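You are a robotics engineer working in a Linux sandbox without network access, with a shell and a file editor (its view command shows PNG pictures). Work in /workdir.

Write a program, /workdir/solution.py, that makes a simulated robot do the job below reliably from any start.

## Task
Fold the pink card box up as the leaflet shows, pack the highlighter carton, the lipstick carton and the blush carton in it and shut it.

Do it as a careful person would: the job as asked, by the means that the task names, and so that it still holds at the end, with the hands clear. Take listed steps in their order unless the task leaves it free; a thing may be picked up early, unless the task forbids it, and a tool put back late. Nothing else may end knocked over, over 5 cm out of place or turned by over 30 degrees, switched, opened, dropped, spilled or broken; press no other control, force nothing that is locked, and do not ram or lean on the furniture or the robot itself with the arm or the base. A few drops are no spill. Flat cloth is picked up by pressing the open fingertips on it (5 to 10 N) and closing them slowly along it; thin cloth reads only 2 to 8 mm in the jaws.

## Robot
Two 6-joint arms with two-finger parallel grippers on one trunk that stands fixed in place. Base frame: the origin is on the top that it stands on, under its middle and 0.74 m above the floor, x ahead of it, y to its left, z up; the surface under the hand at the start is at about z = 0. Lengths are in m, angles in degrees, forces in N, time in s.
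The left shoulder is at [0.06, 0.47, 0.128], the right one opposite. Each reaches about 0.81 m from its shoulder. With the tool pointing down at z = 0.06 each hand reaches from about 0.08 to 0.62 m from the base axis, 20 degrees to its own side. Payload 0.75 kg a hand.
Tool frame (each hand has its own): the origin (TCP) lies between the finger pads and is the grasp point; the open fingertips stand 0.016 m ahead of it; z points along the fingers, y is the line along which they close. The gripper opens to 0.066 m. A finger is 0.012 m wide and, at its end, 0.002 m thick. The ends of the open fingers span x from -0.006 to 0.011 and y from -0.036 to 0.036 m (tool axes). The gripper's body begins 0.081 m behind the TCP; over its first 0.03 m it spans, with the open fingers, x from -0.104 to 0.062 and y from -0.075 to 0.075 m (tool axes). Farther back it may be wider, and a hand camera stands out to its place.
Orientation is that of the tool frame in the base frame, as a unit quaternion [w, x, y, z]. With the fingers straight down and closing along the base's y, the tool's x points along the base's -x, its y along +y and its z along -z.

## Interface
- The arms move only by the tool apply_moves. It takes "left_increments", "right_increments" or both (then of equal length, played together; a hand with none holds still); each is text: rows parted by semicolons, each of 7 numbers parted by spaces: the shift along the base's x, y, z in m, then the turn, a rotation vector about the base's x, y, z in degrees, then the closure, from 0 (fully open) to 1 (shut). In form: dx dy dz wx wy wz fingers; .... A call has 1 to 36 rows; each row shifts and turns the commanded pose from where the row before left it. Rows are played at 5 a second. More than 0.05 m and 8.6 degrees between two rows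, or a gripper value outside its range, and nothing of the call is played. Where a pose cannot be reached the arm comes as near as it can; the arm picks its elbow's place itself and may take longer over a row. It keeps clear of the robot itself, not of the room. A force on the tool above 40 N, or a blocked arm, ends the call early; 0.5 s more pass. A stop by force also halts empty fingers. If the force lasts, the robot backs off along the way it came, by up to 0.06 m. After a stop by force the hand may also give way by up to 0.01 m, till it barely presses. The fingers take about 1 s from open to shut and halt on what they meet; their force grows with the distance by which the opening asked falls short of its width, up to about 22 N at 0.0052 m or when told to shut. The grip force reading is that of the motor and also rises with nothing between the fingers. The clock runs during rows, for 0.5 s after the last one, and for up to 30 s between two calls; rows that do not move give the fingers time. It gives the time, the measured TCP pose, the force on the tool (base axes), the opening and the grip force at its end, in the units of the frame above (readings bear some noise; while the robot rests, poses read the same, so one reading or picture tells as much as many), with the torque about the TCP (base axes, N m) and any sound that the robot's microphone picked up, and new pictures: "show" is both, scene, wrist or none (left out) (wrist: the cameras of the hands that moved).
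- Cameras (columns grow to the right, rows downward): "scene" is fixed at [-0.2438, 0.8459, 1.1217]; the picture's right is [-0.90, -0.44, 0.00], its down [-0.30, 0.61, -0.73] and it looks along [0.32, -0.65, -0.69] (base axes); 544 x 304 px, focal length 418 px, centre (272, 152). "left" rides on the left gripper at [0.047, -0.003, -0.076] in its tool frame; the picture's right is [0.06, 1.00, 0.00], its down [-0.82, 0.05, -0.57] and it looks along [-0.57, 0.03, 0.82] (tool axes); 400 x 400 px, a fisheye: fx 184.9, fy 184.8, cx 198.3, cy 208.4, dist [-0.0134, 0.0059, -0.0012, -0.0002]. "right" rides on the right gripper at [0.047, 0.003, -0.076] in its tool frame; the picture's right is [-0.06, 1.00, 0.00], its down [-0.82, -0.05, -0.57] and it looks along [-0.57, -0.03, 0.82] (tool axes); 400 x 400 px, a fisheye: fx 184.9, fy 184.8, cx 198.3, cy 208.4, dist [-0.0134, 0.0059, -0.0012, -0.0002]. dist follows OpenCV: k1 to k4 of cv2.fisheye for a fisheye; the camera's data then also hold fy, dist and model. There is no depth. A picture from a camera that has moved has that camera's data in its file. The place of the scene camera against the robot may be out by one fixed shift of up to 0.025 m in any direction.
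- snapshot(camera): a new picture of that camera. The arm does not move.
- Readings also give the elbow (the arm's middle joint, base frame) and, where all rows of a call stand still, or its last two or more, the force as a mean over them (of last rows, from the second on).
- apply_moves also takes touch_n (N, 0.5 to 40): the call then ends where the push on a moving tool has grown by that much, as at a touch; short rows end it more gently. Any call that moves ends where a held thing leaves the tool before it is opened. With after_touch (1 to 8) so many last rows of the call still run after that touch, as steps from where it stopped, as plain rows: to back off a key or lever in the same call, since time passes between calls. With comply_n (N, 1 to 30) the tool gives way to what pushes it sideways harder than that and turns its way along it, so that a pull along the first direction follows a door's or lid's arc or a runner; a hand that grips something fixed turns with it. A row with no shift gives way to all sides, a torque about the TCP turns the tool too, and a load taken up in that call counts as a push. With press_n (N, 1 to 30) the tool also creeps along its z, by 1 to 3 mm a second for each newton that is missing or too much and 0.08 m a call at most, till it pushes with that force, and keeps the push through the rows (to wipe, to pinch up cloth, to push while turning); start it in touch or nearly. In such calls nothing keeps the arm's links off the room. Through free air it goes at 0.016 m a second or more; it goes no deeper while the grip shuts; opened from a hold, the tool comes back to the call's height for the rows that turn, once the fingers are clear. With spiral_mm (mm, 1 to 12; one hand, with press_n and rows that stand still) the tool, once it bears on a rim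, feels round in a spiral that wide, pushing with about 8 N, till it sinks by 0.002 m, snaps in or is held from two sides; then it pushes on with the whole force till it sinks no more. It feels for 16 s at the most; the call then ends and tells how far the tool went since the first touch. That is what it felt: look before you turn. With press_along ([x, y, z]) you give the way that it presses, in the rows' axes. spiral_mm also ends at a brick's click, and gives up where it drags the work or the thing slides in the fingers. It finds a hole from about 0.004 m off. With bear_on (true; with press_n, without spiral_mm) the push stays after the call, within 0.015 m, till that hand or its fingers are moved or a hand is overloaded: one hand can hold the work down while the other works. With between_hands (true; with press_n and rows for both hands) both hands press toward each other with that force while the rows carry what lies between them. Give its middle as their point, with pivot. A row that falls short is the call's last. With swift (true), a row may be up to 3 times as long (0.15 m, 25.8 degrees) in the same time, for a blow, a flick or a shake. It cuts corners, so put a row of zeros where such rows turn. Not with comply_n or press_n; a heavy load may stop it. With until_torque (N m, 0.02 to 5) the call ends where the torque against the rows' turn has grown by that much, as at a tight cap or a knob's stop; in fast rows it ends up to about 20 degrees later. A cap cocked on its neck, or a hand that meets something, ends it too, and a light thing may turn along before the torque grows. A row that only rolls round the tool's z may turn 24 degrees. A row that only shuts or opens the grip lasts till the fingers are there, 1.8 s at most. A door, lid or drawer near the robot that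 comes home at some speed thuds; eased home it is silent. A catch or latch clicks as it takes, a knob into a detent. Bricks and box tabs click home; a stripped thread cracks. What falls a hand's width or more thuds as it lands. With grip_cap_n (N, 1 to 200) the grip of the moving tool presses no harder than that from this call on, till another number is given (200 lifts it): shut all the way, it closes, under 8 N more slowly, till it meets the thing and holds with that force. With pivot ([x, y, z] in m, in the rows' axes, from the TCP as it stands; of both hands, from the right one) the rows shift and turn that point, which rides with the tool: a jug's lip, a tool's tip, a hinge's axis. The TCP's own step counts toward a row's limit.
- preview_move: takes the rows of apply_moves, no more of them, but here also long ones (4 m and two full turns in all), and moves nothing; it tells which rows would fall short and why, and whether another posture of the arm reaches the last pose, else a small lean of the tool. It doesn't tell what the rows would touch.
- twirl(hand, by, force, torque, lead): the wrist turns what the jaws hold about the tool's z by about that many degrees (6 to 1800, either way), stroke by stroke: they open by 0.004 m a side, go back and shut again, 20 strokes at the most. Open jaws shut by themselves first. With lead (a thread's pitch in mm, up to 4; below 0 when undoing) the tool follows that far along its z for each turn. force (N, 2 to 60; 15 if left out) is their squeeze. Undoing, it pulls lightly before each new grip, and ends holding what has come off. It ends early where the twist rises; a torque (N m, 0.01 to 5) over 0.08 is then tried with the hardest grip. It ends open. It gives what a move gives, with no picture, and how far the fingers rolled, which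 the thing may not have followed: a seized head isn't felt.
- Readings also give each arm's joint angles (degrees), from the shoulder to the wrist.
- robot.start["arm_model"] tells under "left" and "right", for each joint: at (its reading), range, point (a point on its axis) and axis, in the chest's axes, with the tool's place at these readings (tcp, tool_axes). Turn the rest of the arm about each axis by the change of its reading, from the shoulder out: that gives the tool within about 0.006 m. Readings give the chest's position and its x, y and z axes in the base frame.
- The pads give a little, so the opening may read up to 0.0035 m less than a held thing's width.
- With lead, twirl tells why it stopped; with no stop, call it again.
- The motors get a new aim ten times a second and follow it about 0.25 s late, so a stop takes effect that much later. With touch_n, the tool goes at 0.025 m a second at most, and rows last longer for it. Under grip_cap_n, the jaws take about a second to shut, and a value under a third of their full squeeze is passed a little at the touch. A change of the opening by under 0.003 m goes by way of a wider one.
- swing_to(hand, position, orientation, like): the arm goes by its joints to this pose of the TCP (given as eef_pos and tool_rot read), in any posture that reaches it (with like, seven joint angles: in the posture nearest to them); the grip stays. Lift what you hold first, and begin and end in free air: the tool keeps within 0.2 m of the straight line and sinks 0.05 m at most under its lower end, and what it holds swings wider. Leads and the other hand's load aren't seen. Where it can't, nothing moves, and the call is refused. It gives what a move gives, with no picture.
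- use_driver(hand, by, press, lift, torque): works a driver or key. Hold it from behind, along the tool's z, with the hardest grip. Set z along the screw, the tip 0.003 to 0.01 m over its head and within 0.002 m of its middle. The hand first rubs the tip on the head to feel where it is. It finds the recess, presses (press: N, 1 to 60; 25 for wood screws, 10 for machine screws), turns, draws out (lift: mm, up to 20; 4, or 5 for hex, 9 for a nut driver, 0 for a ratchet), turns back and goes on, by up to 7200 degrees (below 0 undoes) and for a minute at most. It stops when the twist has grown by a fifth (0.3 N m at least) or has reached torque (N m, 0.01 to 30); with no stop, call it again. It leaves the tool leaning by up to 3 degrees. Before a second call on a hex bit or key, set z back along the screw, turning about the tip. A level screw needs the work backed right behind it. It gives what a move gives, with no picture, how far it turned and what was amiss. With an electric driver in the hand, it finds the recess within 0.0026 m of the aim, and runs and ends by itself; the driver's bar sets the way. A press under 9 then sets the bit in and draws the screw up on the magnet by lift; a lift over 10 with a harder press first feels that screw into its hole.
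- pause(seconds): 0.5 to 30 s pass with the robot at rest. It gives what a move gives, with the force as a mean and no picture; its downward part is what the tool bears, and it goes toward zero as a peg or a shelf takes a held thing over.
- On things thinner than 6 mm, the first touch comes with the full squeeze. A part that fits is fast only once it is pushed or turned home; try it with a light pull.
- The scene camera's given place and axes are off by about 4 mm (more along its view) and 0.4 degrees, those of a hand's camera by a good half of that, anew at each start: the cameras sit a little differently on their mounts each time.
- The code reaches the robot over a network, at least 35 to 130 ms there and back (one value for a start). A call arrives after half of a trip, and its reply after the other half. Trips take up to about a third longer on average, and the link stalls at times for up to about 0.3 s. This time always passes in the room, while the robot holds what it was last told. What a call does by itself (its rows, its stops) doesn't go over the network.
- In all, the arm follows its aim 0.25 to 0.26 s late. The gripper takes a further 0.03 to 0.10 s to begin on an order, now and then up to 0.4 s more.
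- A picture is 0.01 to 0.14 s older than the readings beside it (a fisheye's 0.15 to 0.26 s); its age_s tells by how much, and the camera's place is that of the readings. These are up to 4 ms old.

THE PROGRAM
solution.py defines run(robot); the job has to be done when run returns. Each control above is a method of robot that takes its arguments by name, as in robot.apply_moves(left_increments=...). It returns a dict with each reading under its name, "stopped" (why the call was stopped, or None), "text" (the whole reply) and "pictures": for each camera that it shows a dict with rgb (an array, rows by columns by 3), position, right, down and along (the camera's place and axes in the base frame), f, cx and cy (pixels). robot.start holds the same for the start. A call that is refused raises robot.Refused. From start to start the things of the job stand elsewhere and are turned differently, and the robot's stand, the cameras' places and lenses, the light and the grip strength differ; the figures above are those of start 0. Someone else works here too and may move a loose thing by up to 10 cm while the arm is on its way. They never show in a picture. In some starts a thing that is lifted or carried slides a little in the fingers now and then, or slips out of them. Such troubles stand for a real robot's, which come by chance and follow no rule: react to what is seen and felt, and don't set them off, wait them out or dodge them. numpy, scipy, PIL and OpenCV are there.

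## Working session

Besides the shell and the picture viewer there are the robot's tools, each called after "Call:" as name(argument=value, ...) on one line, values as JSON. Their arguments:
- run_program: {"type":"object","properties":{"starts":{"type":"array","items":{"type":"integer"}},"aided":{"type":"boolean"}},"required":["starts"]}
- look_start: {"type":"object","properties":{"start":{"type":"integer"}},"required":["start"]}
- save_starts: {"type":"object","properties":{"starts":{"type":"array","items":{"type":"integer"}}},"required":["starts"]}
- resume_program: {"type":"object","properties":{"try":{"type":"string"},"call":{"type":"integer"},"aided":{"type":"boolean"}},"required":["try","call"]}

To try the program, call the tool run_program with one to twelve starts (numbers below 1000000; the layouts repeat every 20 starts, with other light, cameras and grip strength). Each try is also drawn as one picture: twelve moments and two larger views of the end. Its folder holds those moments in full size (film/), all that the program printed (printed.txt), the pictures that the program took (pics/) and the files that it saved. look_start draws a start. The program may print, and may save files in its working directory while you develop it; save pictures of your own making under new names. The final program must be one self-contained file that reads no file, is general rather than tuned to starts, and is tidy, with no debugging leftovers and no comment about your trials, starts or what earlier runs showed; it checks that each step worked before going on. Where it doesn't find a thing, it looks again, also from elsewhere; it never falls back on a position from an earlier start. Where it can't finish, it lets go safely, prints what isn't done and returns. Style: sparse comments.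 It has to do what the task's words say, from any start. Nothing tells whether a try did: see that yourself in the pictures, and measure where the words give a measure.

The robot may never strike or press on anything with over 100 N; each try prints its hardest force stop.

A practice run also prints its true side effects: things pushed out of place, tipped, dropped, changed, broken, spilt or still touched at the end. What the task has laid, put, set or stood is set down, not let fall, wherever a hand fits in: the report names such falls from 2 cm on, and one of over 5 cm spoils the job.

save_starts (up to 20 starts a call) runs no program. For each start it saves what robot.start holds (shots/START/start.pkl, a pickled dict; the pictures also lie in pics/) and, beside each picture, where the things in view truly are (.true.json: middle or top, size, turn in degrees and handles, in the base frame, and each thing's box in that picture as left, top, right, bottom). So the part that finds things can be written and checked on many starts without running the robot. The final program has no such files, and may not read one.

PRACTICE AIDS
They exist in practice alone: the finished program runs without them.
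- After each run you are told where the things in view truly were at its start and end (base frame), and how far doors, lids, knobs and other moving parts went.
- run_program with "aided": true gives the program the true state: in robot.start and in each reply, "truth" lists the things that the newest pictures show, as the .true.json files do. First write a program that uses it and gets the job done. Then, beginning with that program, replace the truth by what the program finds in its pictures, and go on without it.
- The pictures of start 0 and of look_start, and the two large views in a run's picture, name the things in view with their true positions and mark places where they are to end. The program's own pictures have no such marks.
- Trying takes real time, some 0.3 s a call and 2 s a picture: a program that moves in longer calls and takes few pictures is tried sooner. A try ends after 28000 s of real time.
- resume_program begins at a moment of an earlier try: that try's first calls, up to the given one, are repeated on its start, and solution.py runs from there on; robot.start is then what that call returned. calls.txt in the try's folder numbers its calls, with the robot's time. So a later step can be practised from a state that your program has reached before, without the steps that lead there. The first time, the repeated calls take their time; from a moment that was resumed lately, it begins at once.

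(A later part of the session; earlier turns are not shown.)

```bash
cd /workdir; ls; wc -l src/*.py
```

```text
exp
mk
mk_old
pics
pr
ps
runs
shots
solution.py
src
start0
tools
v
  120 src/arm.py
   88 src/base0.py
   87 src/base1.py
   55 src/box.py
   72 src/dev.py
   78 src/dev_old.py
  391 src/job.py
  126 src/kin.py
  181 src/rig.py
  274 src/see.py
 1472 total
```

```bash
cd /workdir; cat src/job.py
```

```text
# ---------------------------------------------------------------- the job

# Poses of the box (x, y, yaw) at which the hands can do each fold, and a clear route for turning it between them.
FOR_SIDES, FOR_BACK_EARS, FOR_FRONT = vec(162, 9, 0), vec(255, 50, 104), vec(265, 50, 72)
FOR_FLAP, FOR_WINGS, FOR_PACKING = vec(285, -64, 95), vec(172, 12, 0), vec(240, 20, 80)
ROUTE = vec((164, 32, 18), (170, 52, 32), (190, 62, 45), (225, 55, 62))
FRONT = ("front wall", "wall top", "inner wall")
COVER = ("back wall", "lid", "flap")


def ray(out, a):
    return heading(out) * cos(a) + Z * sin(a)


def finger_toward(R, out):
    return np.sign(R[:, 1] @ heading(out))


class Job(Rig):
    def steps(self):
        return [
            ("finding the flat box", self.survey),
            ("raising the right side", lambda: self.side("right")),
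            ("raising the left side", lambda: self.side("left")),
            ("turning in the back ears", lambda: self.ears("back")),
            ("turning in the front ears", lambda: self.ears("front")),
            ("rolling over and locking the front wall", self.front),
            ("folding the lid's flap", self.flap),
            ("folding the left wing", lambda: self.wing("left")),
            ("folding the right wing", lambda: self.wing("right")),
            ("raising the back wall", self.back),
            *((f"packing the {name} carton", lambda name=name: self.pack(name)) for name in CARTONS),
            ("shutting the lid", self.shut),
        ]

    def angle(self, name):
        return self.angles.get(name, 0)

    def bring(self, station, slack, hand, x):
        if self.doubt:
            self.look(hand, x)
        for _ in range(5):
            if norm((self.box - station)[:2]) < slack and abs(self.box[2] - station[2]) < slack / 2:
                return
            (self.carry if self.angle("left side") > 70 else self.drag)(station)
            self.look(hand, x)
        raise Trouble("the box does not come to where the hands can fold it")

    def drag(self, station):
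        R = aim(0, 0, 180)
        spots = {"left": (20, 112), "right": (20, -112) if self.angle("right side") < 10 else (180, -70)}
        self.hold(8, **{hand: (at, R) for hand, at in spots.items()})
        move = station - self.box
        move += np.clip(0.1 * move, -3, 3)
        poses = np.linspace(self.box, self.box + move, int(max(norm(move[:2]) / 6, abs(move[2]) / 2)) + 2)[1:]
        ways = {h: [Way(vec(*at, 3), R, push=self.arms[h].push).seen_from(p) for p in poses] for h, at in spots.items()}
        self.play(ways, rest=1, frame=ORIGIN)
        self.box = station
        self.park()

    def carry(self, station):
        at, R = vec(0, 91, 32), aim(0, 0, 0)
        self.grip("left", at, R, 44)
        low, high = sorted((self.box[2], station[2]))
        between = sorted((p for p in ROUTE if low + 3 < p[2] < high - 3), key=lambda p: abs(p[2] - self.box[2]))
        for self.box in (*between, station):
            self.go("left", Way(at, R), step=12)
        self.go("left", Way(gap=30), rest=1)
        self.park("left")

    def pry(self, hand, hinge, out, length, camera, force, top=50, fade=1):
        """Lifts a flat panel by friction: one fingertip pushes on its cut edge and swings it about the hinge."""
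        arm, o, R = self.arms[hand], heading(out), aim(out, 5, camera)
        finger = finger_toward(R, out)
        way = partial(Way, R=R, gap=STROKE, finger=finger)
        edge = vec(*hinge, 0) + length * o
        at = edge + 7 * o + 5 * Z
        self.go(hand, way(edge + 16 * o + 100 * Z), way(edge + 16 * o + 18 * Z, step=20), way(at, step=6), learn=0.6)
        free = arm.force[2]
        for _ in range(12):
            tip = self.local(arm.tip(finger))
            down = np.clip(tip[2] - 1, 0.7, 2.2)
            closer = np.clip((tip - edge) @ o - 2.5 - 0.6 * (tip[2] - down), -1, down) if tip[2] > 2 else 0
            at = at - down * Z - closer * o
            self.go(hand, way(at))
            if arm.force[2] > free + 2.5:
                break
        pivot, r = vec(*hinge, at[2]), length - 3
        self.go(hand, way(pivot + r * o, push=-5 * o - Z, step=3), way(push=-force * o - 2 * Z))
        for arc in ((2, 4, 6, 9, 13, 17), (22, 27, 32, 38, 44, 50)):
            pushes = {a: 1.5 * ray(out, a + 90) - force * (1 - (1 - fade) * a / top) * ray(out, a) for a in vec(*arc) * top / 50}
            self.go(hand, *(way(pivot + r * ray(out, a), push=push) for a, push in pushes.items()))
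        half, low = ray(out, 0.56 * top), ray(out, 0.3 * top)
        eased = way(pivot + r * half, push=-0.7 * fade * force * half, step=5)
        self.go(hand, eased, way(pivot + length * low, step=5), way(pivot + (length + 8) * low))

    def fold(self, hand, hinge, out, length, camera, top, start=13):
        """Gets a finger behind a lifted panel and folds it far enough past its place to allow for springing back."""
        o, pivot, R, r = heading(out), vec(*hinge, CARD / 2), aim(out, 6, camera), 0.75 * length
        low = min(length * sin(start) - 2, length - r)

        def way(a, at, **more):
            lean, gap = np.interp(a, (40, 110), (6, 19)), np.interp(a, (50, 130), (STROKE, 30))
            return Way(at, aim(out, lean, camera), gap, finger_toward(R, out), **more)

        def edge(a):
            return pivot + length * ray(out, a) + np.interp(a, (35, 75), (low, length - r)) * R[:, 2]

        def face(a, force, **more):
            return way(a, pivot + r * ray(out, a) - CARD / 2 * ray(out, a + 90), push=force * ray(out, a + 90), **more)

        self.go(hand, way(0, edge(start) + 20 * (o + Z)), way(0, edge(start) + 14 * o + 5 * Z, step=6), learn=0.8)
        self.go(hand, way(0, edge(start) + 8 * o, step=4))
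        for arc in (np.linspace(start, 50, 8), (60, 70, 80, 90)):
            self.go(hand, *(way(a, edge(a), push=2 * ray(out, a + 90) - np.interp(a, (25, 50), (5, 0)) * ray(out, a)) for a in arc))
        if top < 110:
            self.go(hand, face(top, 2))
            away = r * ray(out, 75), r * ray(out, 60) + 9 * o, r * ray(out, 45) + 18 * o, 45 * o + 70 * Z
        else:
            for arc in (range(100, 151, 10), (160, 168)):
                self.go(hand, *(face(a, 3) for a in arc))
            self.go(hand, face(top, 5, step=2), rest=2)
            away = *(r * ray(out, a) - 2 * ray(out, a + 90) for a in range(160, 70, -15)), 12 * o + r * Z, 12 * o + 70 * Z
        self.go(hand, *(way(top, pivot + p) for p in away))

    def side(self, hand):
        s, name = SIGN[hand], hand + " side"
        self.bring(FOR_SIDES, 5 if hand == "right" else 9, hand, 50)
        self.hold(20, **{OTHER[hand]: ((0, -37 * s), aim(-90 * s, 18, 113 * s))})
        self.expected = {name: 88, f"{hand} back ear": -40, f"{hand} front ear": -40}
        self.pry(hand, (15, 91 * s), 90 * s, 53, 180, 15)
        self.fold(hand, (15, 91 * s), 90 * s, 53, 180, 175)
        self.park()
        self.look(hand, 40)
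        return self.angle(name) > 80

    def ear(self, hand, name):
        s, e = SIGN[name.split()[0]], np.sign(PANELS[name].hinge[0])

        def way(a):
            b = 90 - e * (90 + s * a)
            return Way(vec(62.8 * e, 91 * s, 35) + 47 * heading(b), aim(0, 0, b))

        start = self.angle(name)
        self.expected[name] = 85
        self.grip(hand, *way(start)[:2], 30)
        for arc in (np.linspace(start, max(start, 60), 17), np.linspace(max(start, 60), 168, 17)):
            self.go(hand, *map(way, arc[1:]))
        self.go(hand, *map(way, np.linspace(168, 85, 13)[1:]), Way(gap=20), Way(), Way(way(85).at + 60 * Z, step=15))

    def ears(self, end):
        hand, station, spot = {
            "back": ("left", FOR_BACK_EARS, ((-88, 0), aim(180, 15, 0))),
            "front": ("right", FOR_FRONT, ((92, 0), aim(0, 15, 180))),
        }[end]
        names = [f"{side} {end} ear" for side in HANDS]
        self.bring(station, 8, hand, 0)
        self.hold(12, **{OTHER[hand]: spot})
        for name in names:
            if self.angle(name) < 74:
                self.ear(hand, name)
        self.park()
        self.look(hand, 0)
        return min(map(self.angle, names)) > 74

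    def start_front(self):
        """Breaks the front wall's crease: one hand holds that wall flat while the other tips the box up about it."""

        def way(a):
            return Way(vec(-65.5, 0, CARD / 2) + ry(-a) @ vec(90, 91, 30), aim(0, 15 - a, 180))

        self.grip("left", *way(0)[:2], 36)
        self.hold(15, right=((-95, 0), aim(180, 25, 0)))
        self.go("left", *map(way, range(3, 43, 3)), *map(way, range(37, 16, -5)))
        self.go("right", Way(), Way(vec(-98, 0, 11), step=4), Way(vec(-125, 0, 70)))
        self.go("left", *map(way, range(15, -1, -3)))

    def raise_front(self, y, start):
        pivot, below = vec(-65.5, y, CARD / 2), min(15, 109 * sin(start) - 2.5)

        def edge(a, off=0):
            return pivot + 105 * ray(180, a) - (off + 3) * X - below * Z

        R = aim(180, 15, 90)
        self.go("right", Way(edge(start, 24) + 20 * Z, R, 0), Way(edge(start, 16) + 5 * Z, step=6), learn=0.8)
        self.go("right", Way(edge(start, 10), step=4))
        for arc in np.split(np.linspace(start, 90, 18), 3):
            self.go("right", *(Way(edge(a), aim(180, 19, 90), push=1.5 * X, step=10) for a in arc))

    def roll_front(self, y):
        pivot, R = vec(-63, y, 54), aim(0, 0, 90)
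        way = partial(Way, finger=finger_toward(R, 0))

        def rolling(a):
            at = pivot + (30 + (a - 95) / 9) * ray(180, a)
            return way(at, aim(180, 19 * (180 - a) / 85, 90), np.clip(a - 100, 0, 62), push=3 * ray(180, a + 70), step=10)

        self.go("right", Way(rolling(95).at, push=3 * X, step=6))
        for arc in ((110, 125, 140), (155, 170, 180)):
            self.go("right", *map(rolling, arc))
        self.go("right", way(pivot + 40 * ray(180, 198), gap=60, push=-3 * Z, step=5))
        for arc in ((205, 212), (220, 230)):
            self.go("right", *(way(pivot + 40 * ray(180, a), gap=5 - 40 * cos(a), push=-3 * Z, step=5) for a in arc))

    def lock_front(self, y):
        """Pinches the inner wall against the front wall, low down, and pushes its tabs into their slots."""
        R = aim(0, 4, 90)
        self.go("right", Way(vec(-38, y, 9), R, 32, finger_toward(R, 0), step=5))
        for z in (9, 6, 4):
            self.go("right", Way(vec(-54.5, y, z), R, 24), Way(vec(-62.5, y, z), R, 0), rest=3, grip_cap_n=200)
            if self.arms["right"].opening < 9:
                self.go("right", Way(R=aim(0, 0, 90)), rest=2, grip_cap_n=6)
                for force in (5, 10, 15, 20):
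                    if self.heard.count("click") < 2 and self.arms["right"].force[2] < 30:
                        self.go("right", Way(vec(-62.5, y, 8), push=-force * Z))
            if self.heard.count("click") >= 2:
                break
        self.go("right", Way(gap=30), rest=1, grip_cap_n=200)

    def front(self):
        self.bring(FOR_FRONT, 8, "right", 0)
        self.expected, self.heard = dict(zip(FRONT, (90, 84, 96))), ""
        edge = on_panel("inner wall", (-174.8, 0, 0), self.angles)
        start = bearing((-65.5 - edge[0], edge[2]))
        if start < 14:
            self.start_front()
        else:
            self.grip("left", vec(25, 91, 31), aim(0, 15, 180), 36)
        # With the side held upright, the ears stop the front wall and the next crease takes the bend.
        self.go("left", Way(push=-6 * Z))
        self.raise_front(-22, max(start, 15))
        self.roll_front(-22)
        self.lock_front(-22)
        self.let_go()
        self.look("right", 0)
        return self.heard.count("click") >= 2 and self.angle("front wall") > 82

    def flap(self):
        self.bring(FOR_FLAP, 6, "left", 120)
        self.hold(27, right=((139, 25), aim(180, 22, 14)))
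        self.expected = {"flap": 48}
        self.pry("left", (240.7, 35), 0, 45, 90, 25)
        # The flap keeps some spring: that is what holds the lid shut.
        self.fold("left", (240.7, 35), 0, 45, 90, 100)
        self.park()
        self.look("left", 150, lean=0)
        return self.angle("flap") > 36

    def wing(self, hand):
        s, name = SIGN[hand], hand + " wing"
        self.bring(FOR_WINGS, 7, hand, 110)
        self.hold(22, **{OTHER[hand]: ((185, -38 * s), aim(-90 * s, 18, 115 * s))})
        self.expected = {name: 92}
        self.pry(hand, (200, 87.2 * s), 90 * s, 45.2, 180, 15)
        self.fold(hand, (200, 87.2 * s), 90 * s, 45.2, 180, 171)
        self.park()
        self.look(hand, 110)
        return self.angle(name) > 85

    def lift_lid(self):
        """Breaks the back wall's crease by lifting the lid at its left wing."""

        def way(a):
            return Way(on_panel("lid", (203, 86.3, 24), {"back wall": 1.1 * a, "lid": -0.1 * a}), aim(0, 15 - a, 0))

        self.grip("left", *way(0)[:2], 30, 70)
        self.go("left", *map(way, np.linspace(0, 55, 15)[1:]))
        at, R = way(20)[:2]
        self.go("left", *map(way, np.linspace(55, 20, 8)[1:]), Way(gap=24), Way(), Way(at - 70 * R[:, 2], step=15))

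    def behind_lid(self, a, off=0, above=0, **more):
        R = aim(0, 0, 270)
        at = vec(67.5 + off, 48, above - np.interp(a, (50, 85), (14, 20))) + 175 * ray(0, a)
        return Way(at, R, STROKE, finger_toward(R, 0), **more)

    def raise_lid(self, start):
        self.go("left", self.behind_lid(start, 30, 75), self.behind_lid(start, 30, step=15), learn=0.3)
        for arc in (np.linspace(start, 60, 10), range(65, 91, 5)):
            self.go("left", *(self.behind_lid(a, push=-0.7 * X, step=12) for a in arc))

    def back(self):
        self.bring(FOR_PACKING, 8, "left", 90)
        self.hold(15, right=((8, -45), aim(180, 20, 14)))
        self.expected = {"back wall": 31, "lid": 0}
        self.lift_lid()
        self.raise_lid(18)
        self.go("left", *map(self.behind_lid, range(82, 29, -8)), self.behind_lid(34, 25), self.behind_lid(34, 25, 80))
        self.park()
        self.look("left", 50)
        return self.angle("back wall") > 22

    def find_carton(self, name):
        carton = CARTONS[name]
        for x, y in ((190, -280), (60, -280), (330, -280), (200, -150), (200, -360), (250, 0)):
            contrast, pose = spot_carton(self.shoot("right", vec(x, y, 0), 270, 0, 0, 270), carton, (x, y), BOARD)
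            for _ in range(3):
                if contrast < 0.25:
                    break
                camera, spot = wrap(pose[2], carton.period, 215), vec(*pose[:2], 0)
                shot = self.shoot("right", spot, 200, 0, 0, camera)
                contrast, pose = spot_carton(shot, carton, pose, BOARD)
                sharpness, pose = measure_carton(shot, carton, pose, BOARD)
                if contrast > 0.3 and sharpness > 0.2 and norm((pose - spot)[:2]) < 20:
                    return vec(*pose[:2], wrap(pose[2], carton.period, camera))
        raise Trouble(f"the {name} carton is not to be seen")

    def pick(self, name):
        """Takes a carton; gives the fingertips' height above its underside."""
        carton, arm = CARTONS[name], self.arms["right"]
        pose = self.find_carton(name)
        self.go("right", Way(70 * Z, aim(0, 0, 0), STROKE), Way(45 * Z), frame=pose, learn=0.8)
        floor = self.feel_down("right", (BOARD + 6) * Z, -1, pose)
        if floor > BOARD + 10:
            raise Trouble(f"the fingers do not get down beside the {name} carton")
        self.go("right", Way((floor + 5) * Z), Way(gap=0), rest=1, frame=pose)
        if abs(arm.opening + 1 - carton.width) > 4:
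            raise Trouble(f"the {name} carton is not in the hand")
        arm.holds, height = True, arm.tip()[2] - floor
        self.go("right", Way(30 * Z, step=10), Way((64 + height) * Z, step=20), frame=pose)
        return height

    def pack(self, name):
        carton = CARTONS[name]
        self.bring(FOR_PACKING, 25, "left", 50)
        place = vec(1.6, carton.place, self.pick(name) + CARD)
        self.go("right", Way(place + 62 * Z, aim(0, 0, carton.period)))
        self.go("right", Way(place + 35 * Z, step=15), learn=0.8)
        self.feel_down("right", place + 6 * Z, place[2] - 1)
        self.go("right", Way(gap=min(STROKE, carton.width + 12)), rest=1)
        shot = self.look("right", 0)
        sharpness, pose = measure_carton(shot, carton, (*to_base(place, self.box)[:2], self.box[2]), CARD)
        return sharpness > 0.15 and norm(self.local(vec(*pose[:2], place[2])) - place) < 10

    def shut(self):
        self.bring(FOR_PACKING, 12, "left", 50)
        at = vec(-65, -57, 56)
        self.approach({"right": [Way(at + 60 * Z, aim(180, 35, 0), 44), Way(at + 25 * Z)]})
        self.go("right", Way(at + 10 * Z), Way(at, step=4), Way(push=-14 * Z))
        self.expected = {"back wall": 88, "lid": 92}
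        edge = on_panel("lid", (240.7, 0, 0), self.angles)
        self.raise_lid(bearing((edge[0] - 65.5, edge[2])))
        rear = finger_toward(aim(0, 0, 270), 0)

        def outside(name, x, lid, flap, wall):
            R, p = frames(dict(zip(COVER, (wall, lid + 90 - wall, flap))))[name]
            return R @ vec(x, 48, 0) + p, R[:, 2]

        def on_lid(lid, tilt, gap=STROKE, x=220, force=1, wall=90, step=None):
            at, inward = outside("lid", x, lid, 0, wall)
            return Way(at, aim(0, tilt, 270), gap, rear, force * inward, step)

        def on_flap(lid, flap, tilt, gap=52, wall=86):
            at, inward = outside("flap", 266, lid, flap, wall)
            return Way(at, aim(0, tilt, 270), gap, -rear, (flap - 40) / 18 * inward, 6)

        for arc in (range(5, 26, 5), (30, 35, 40)):
            self.go("left", *(on_lid(a, 0.75 * a) for a in arc))
        self.go("left", on_lid(42, 30, 44), rest=1)
        # The front finger curls the flap in while the rear one stays on the lid.
        curl = (42, 49, 16, 44, 89), (46, 60, 11, 46, 88), (50, 72, 2, 50), (55, 85, -5), (60, 96, -10)
        for stage in (*curl, (63, 102, -12), (68, 102, -12), (74, 102, -12)):
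            self.go("left", on_flap(*stage))
        self.go("left", on_lid(76, -6, 60, 193, wall=86), on_lid(77, 0, STROKE, 193, wall=86))
        for a in (80, 84, 87, 89):
            self.go("left", on_lid(a, 4, STROKE, 193, 4, 88, 3))
        self.park("left")
        self.park()
        self.look("right", 0)
        return self.angle("back wall") + self.angle("lid") > 175

    def attempt(self, name, step):
        for _ in range(4):
            try:
                if step():
                    return True
            except Trouble as trouble:
                print(f"While {name}: {trouble}")
                self.doubt = True
                self.let_go()
        return False


def run(robot):
    job = Job(robot)
    job.let_go()
    steps = job.steps()
    while steps and job.attempt(*steps[0]):
        del steps[0]
    print("Not done: " + "; ".join(name for name, _ in steps) if steps else "The box is folded, packed and shut.")
```

```bash
cd /workdir; cat src/rig.py; cat src/arm.py
```

```text
# ---------------------------------------------------------------- moving and looking

ORIGIN = np.zeros(3)
LENS = vec(43, 0, -91.5)
# Sideways offset from the blank, lean bearing, tilt and camera bearing, for the left hand.
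SURVEY = (
    (50, 110, 25, -30), (50, 90, 35, 0), (50, 180, 15, 60), (50, 45, 35, 120),
    (50, 135, 35, 180), (0, 180, 25, 210), (50, 90, 35, 265), (-50, 45, 35, 240),
)


class Rig:
    """Both arms. Ways are given in the box's frame unless another is named."""

    def __init__(self, robot):
        self.robot, self.reply, self.heard = robot, robot.start, ""
        self.arms = {hand: Arm(hand, robot.start) for hand in HANDS}
        self.box, self.angles, self.expected, self.doubt = ORIGIN, {}, {}, False

    def call(self, control, **options):
        try:
            self.reply = getattr(self.robot, control)(**options)
            self.heard += str(self.reply.get("heard", ""))
            stopped = self.reply["stopped"] or "a hand fell short" * ("out of reach" in self.reply["text"])
        except self.robot.Refused as refusal:
            stopped = f"refused: {refusal}"
        for arm in self.arms.values():
            (arm.sync if stopped else arm.read)(self.reply)
        if stopped:
            raise (Slip if "held thing" in stopped else Trouble)(stopped)

    def play(self, ways, step=30, rest=0, learn=0, frame=None, **options):
        frame = self.box if frame is None else frame
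        plans = {hand: self.arms[hand].plan([way.seen_from(frame) for way in ways[hand]], step) for hand in ways}
        done, count = 0, max(map(len, plans.values())) + rest
        while done < count:
            span = range(done, min(count, done + 36))
            rows = {
                hand + "_increments": ";".join(self.arms[hand].row(*plan[min(i, len(plan) - 1)]) for i in span)
                for hand, plan in plans.items()
            }
            try:
                self.call("apply_moves", **rows, **(options if span.stop == count else {}))
                done = span.stop
            except Slip:
                # Card that only brushes both fingers also counts as held.
                row, hand = re.search(r"row (\d+) \((left|right)", self.reply["text"]).groups()
                if self.arms[hand].holds:
                    raise
                done = min(done + int(row), span.stop - 1)
                plans = {hand: plans.get(hand, [arm.last]) for hand, arm in self.arms.items()}
        for hand in ways:
            self.arms[hand].learn(learn)

    def go(self, hand, *ways, **options):
        self.play({hand: ways}, **options)

    def local(self, point):
        return rz(-self.box[2]) @ (point - vec(*self.box[:2], 0))

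    def anchor(self, hand):
        arm = self.arms[hand]
        p, R = arm.command
        turn = np.roll(Rotation.from_matrix(R).as_quat(), 1)
        self.call("swing_to", hand=hand, position=(p / 1000).tolist(), orientation=turn.tolist())
        arm.adrift = False

    def rise(self, hand, z=110):
        arm = self.arms[hand]
        p = arm.tip(q=arm.goal)
        return [Way(p), Way(p + 8 * Z, step=4), Way(vec(*p[:2], max(z, p[2] + 8)), step=20)] if p[2] < z else []

    def park(self, *hands):
        hands = hands or HANDS
        home = {hand: Way(vec(260, 280 * s, 160), aim(90 * s, 5, 180)) for hand, s in SIGN.items()}
        self.play({hand: [*self.rise(hand), home[hand]] for hand in hands}, frame=ORIGIN, learn=0.3)
        for hand in hands:
            if self.arms[hand].adrift:
                self.anchor(hand)

    def let_go(self):
        """Opens and withdraws the hands, last the one that holds the box down."""
        for arm in sorted(self.arms.values(), key=lambda arm: (arm.holds, -arm.gap)):
            for _ in range(3):
                with suppress(Trouble):
                    self.go(arm.hand, Way(), Way(gap=min(STROKE, arm.opening + 24)), rest=2, grip_cap_n=200)
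                    self.park(arm.hand)
                    break

    def shoot(self, hand, spot, distance, toward, tilt, camera):
        """A picture of a spot in the base frame; the hand leans toward its shoulder as far as reach demands."""
        arm = self.arms[hand]
        home = bearing(shoulder(hand) - spot)
        for extra in range(0, 41, 8):
            R = rot(extra * heading(home + 90)) @ aim(toward, tilt, camera)
            at = spot - R @ (LENS + distance * Z)
            if arm.reaches(at, R):
                break
        self.go(hand, *self.rise(hand), Way(at, R, STROKE), rest=5, frame=ORIGIN, show="wrist")
        return Shot(arm, self.reply)

    def survey(self):
        """Finds the flat blank and calibrates both arms on it."""
        sightings, around = [], None
        for hand, s in SIGN.items():
            self.arms[hand].errors[:] = 0
            for spot in ((230, -30), (230, 80), (300, -120)) if around is None else ():
                pose, share = find_blank(self.shoot(hand, vec(*spot, 0), 290, 90 * s, 15, 90 * s))
                if share > 0.7:
                    around = pose[:3]
                    break
            for aside, toward, tilt, camera in SURVEY if around is not None else ():
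                spot = vec(265, to_base(55 * X, around)[1] + aside * s, 0)
                with suppress(OutOfReach):
                    shot = self.shoot(hand, spot, 245, toward * s, tilt, camera * s)
                    pose, share = find_blank(shot, around)
                    if share < 0.8:
                        pose, share = find_blank(shot)
                    if share > 0.8:
                        sightings.append((shot, pose))
            self.park(hand)
        if min(sum(shot.arm is arm for shot, _ in sightings) for arm in self.arms.values()) < 5:
            return False
        self.box, misses = calibrate(self.arms, sightings)
        return max(misses) < 0.8

    def look(self, hand, x=50, lean=None):
        """Measures the box's pose and hinges, from other places and with the other hand if need be."""
        middle = vec(250, 30, 0)
        tries = (hand, to_base(x * X, self.box), 270), (hand, middle, 330), (OTHER[hand], middle, 330)
        for hand, spot, distance in tries:
            s, yaw = SIGN[hand], self.box[2]
            camera = wrap(yaw + 90, 180, 135 * s)
            toward, tilt = (yaw + lean, 25) if lean is not None and distance < 300 else (90 * s, 10)
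            shot = self.shoot(hand, spot, distance, toward, tilt, camera)
            pose, angles, share = find_box(shot, self.box, self.angles, self.expected)
            self.park(hand)
            if share > 0.72:
                self.box, self.angles, self.expected, self.doubt = pose, angles, {}, False
                return shot
        raise Trouble("the box is not to be seen as it should be")

    def approach(self, ways):
        """Brings hands over the box and, unless it is already held, makes sure that it is still there."""
        if any(arm.holds or norm(arm.push) for arm in self.arms.values()):
            return self.play(ways, learn=0.3)
        self.play(ways, rest=2, learn=0.3, show="wrist")
        if min(bare_share(Shot(self.arms[hand], self.reply), self.box, self.angles) for hand in ways) > 9:
            raise Trouble("the box has been moved")

    def hold(self, force, **spots):
        """Presses shut fingers on the card."""
        spots = {hand: (vec(*at, 3), R) for hand, (at, R) in spots.items()}
        self.approach({h: [Way(at + 100 * Z, R, 0), Way(at + 70 * Z)] for h, (at, R) in spots.items()})
        self.play({h: [Way(at + 12 * Z, step=20), Way(at, step=5), Way(push=-0.7 * force * Z)] for h, (at, _) in spots.items()})
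        for _ in range(3):
            lack = {hand: force + 3 - self.arms[hand].force[2] for hand in spots}
            if max(map(abs, lack.values())) < 3:
                break
            self.play({hand: [Way(push=self.arms[hand].push - 0.8 * lack[hand] * Z)] for hand in spots})

    def grip(self, hand, at, R, gap, above=50):
        """Takes an upright panel between the fingers."""
        self.approach({hand: [Way(at - above * R[:, 2], R, gap)]})
        self.go(hand, Way(at, step=14), Way(), Way(gap=0), rest=1)
        if not 0.6 < self.arms[hand].opening < 5:
            raise Trouble(f"the {hand} hand has no hold of the card")
        self.arms[hand].holds = True

    def feel_down(self, hand, at, lowest, frame=None):
        """Lowers the hand in small steps till it meets something; gives the fingertips' height."""
        arm = self.arms[hand]
        self.go(hand, Way(at + 8 * Z, step=15), Way(at, step=4), frame=frame)
        free = arm.force[2]
        for depth in np.arange(2.5, 30, 2.5):
            if arm.force[2] > min(free, 5) + 4 or arm.tip()[2] < lowest:
                break
            self.go(hand, Way(at - depth * Z), frame=frame)
        return arm.tip()[2]


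TIP = vec(4, 0, 15.5)
DOWN = np.diag([-1.0, 1, -1])
GIVE = vec(0.8, 0.18, 0.16, 0.85, 0.35, 2.0) / 1000


class Trouble(Exception):
    pass


class Slip(Trouble):
    pass


class OutOfReach(Trouble):
    pass


class Way(namedtuple("Way", "at R gap finger push step", defaults=(None, None, None, 0, np.zeros(3), None))):
    """Where one fingertip (or, as finger 0, their middle) is to go and how it is to push. None keeps a value."""

    def seen_from(self, pose):
        turn = rz(pose[2])
        at = None if self.at is None else to_base(self.at, pose)
        return self._replace(at=at, R=None if self.R is None else turn @ self.R, push=turn @ self.push)


def aim(toward, tilt, camera):
    """Tool axes for a hand that leans toward one bearing and has its camera on another."""
    return rot(tilt * vec(-sin(toward), cos(toward), 0)) @ rz(camera - 180) @ DOWN


def fingertip(gap, finger):
    return TIP + finger * gap / 2 * Y


class Arm:
    """Turns wanted fingertip poses into rows, allowing for joint offsets, friction and softness."""

    def __init__(self, hand, reply):
        self.hand = hand
        self.errors, self.sag = np.zeros(17), SAG.copy()
        self.gap, self.holds = STROKE, False
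        self.sync(reply)
        self.last = self.q, self.gap, self.push, TIP

    def sync(self, reply):
        self.read(reply)
        self.command, self.adrift = fk(self.hand, self.q - self.droop(self.q)), True
        self.goal = self.aimed = self.q
        self.lean, self.push = np.zeros(6), np.zeros(3)

    def read(self, reply):
        self.q = ik(self.hand, *read_pose(reply, self.hand), np.delete(reply[self.hand + "_joint angles"], 2))
        self.opening = 1000 * reply[self.hand + "_opening"]
        self.force = np.array(reply[self.hand + "_contact_force"])

    def learn(self, gain):
        if norm(self.force) < 8 and not norm(self.push) and not self.adrift:
            self.sag += gain * np.clip(self.q - self.goal, -0.6, 0.6)

    def droop(self, q):
        stretch = (ry(q[1]) @ UPPER)[0] + FORE * sin(q[1] + q[2])
        return self.sag + vec(0, 0.003 * (stretch - 300), 0, 0, 0, 0)

    def pose(self, q):
        return true_pose(self.hand, q, self.errors)

    def tip(self, finger=0, q=None):
        p, R = self.pose(self.q if q is None else q)
        return p + R @ fingertip(self.gap, finger)

    def joints(self, at, R, point):
        root, level = shoulder(self.hand), rot((*self.errors[9:11], 0)).T
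        q = ik(self.hand, root + level @ (at - R @ point - root - self.errors[6:9]), level @ R)
        if not in_reach(q):
            raise OutOfReach(f"the {self.hand} hand cannot reach {np.round(at)}")
        return q - self.errors[:6]

    def reaches(self, at, R):
        q = ik(self.hand, at - R @ TIP, R)
        return in_reach(q) and q[2] > 40

    def stance(self, at, R):
        """Tilt vector and camera bearing, the latter unwound so that the wrist never passes its stop."""
        axis = np.cross(-Z, R[:, 2])
        tilt = unit(axis) * math.degrees(math.atan2(norm(axis), -R[2, 2]))
        home = wrap(bearing(shoulder(self.hand) - at + HAND * R[:, 2]), near=90 * SIGN[self.hand])
        return vec(*tilt[:2], wrap(bearing(rot(-tilt) @ R[:, 0]), near=home))

    def plan(self, ways, step):
        q, gap, push, rows = self.goal, self.gap, self.push, []
        for way in ways:
            p0, R0 = self.pose(q)
            at0, gap0, push0 = p0 + R0 @ fingertip(gap, way.finger), gap, push
            shift = np.zeros(3) if way.at is None else way.at - at0
            stance = self.stance(at0, R0)
            turn = np.zeros(3) if way.R is None else self.stance(at0 + shift, way.R) - stance
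            widen = 0 if way.gap is None else way.gap - gap0
            n = math.ceil(max(1, norm(shift) / (way.step or step), norm(turn) / 6.5, abs(widen) / 9, norm(way.push - push0) / 4))
            for k in np.arange(1, n + 1) / n:
                gap, push = gap0 + k * widen, push0 + k * (way.push - push0)
                point = fingertip(gap, way.finger)
                *tilt, camera = stance + k * turn
                q = self.joints(at0 + k * shift, rot((*tilt, 0)) @ aim(0, 0, camera), point)
                rows.append((q, gap, push, point))
        return rows

    def row(self, q, gap, push, point):
        aimed, self.last = q.copy(), (q, gap, push, point)
        self.holds &= gap < 1
        if norm(push):
            tips = np.array([p + R @ point for p, R in (self.pose(q + d) for d in 0.01 * np.eye(7, 6))])
            aimed += GIVE * ((tips[:6] - tips[6]) @ push) / math.radians(0.01)
        self.lean = np.clip(self.lean + 3 * (aimed - self.aimed), -SLACK, SLACK)
        self.goal, self.aimed, self.gap, self.push = q, aimed, gap, push
        (p0, R0), self.command = self.command, fk(self.hand, aimed - self.droop(q) + self.lean)
        p, R = self.command
        return " ".join(f"{v:.6f}" for v in (*(p - p0) / 1000, *rotvec(R @ R0.T), np.clip(1 - gap / STROKE, 0, 1)))
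```

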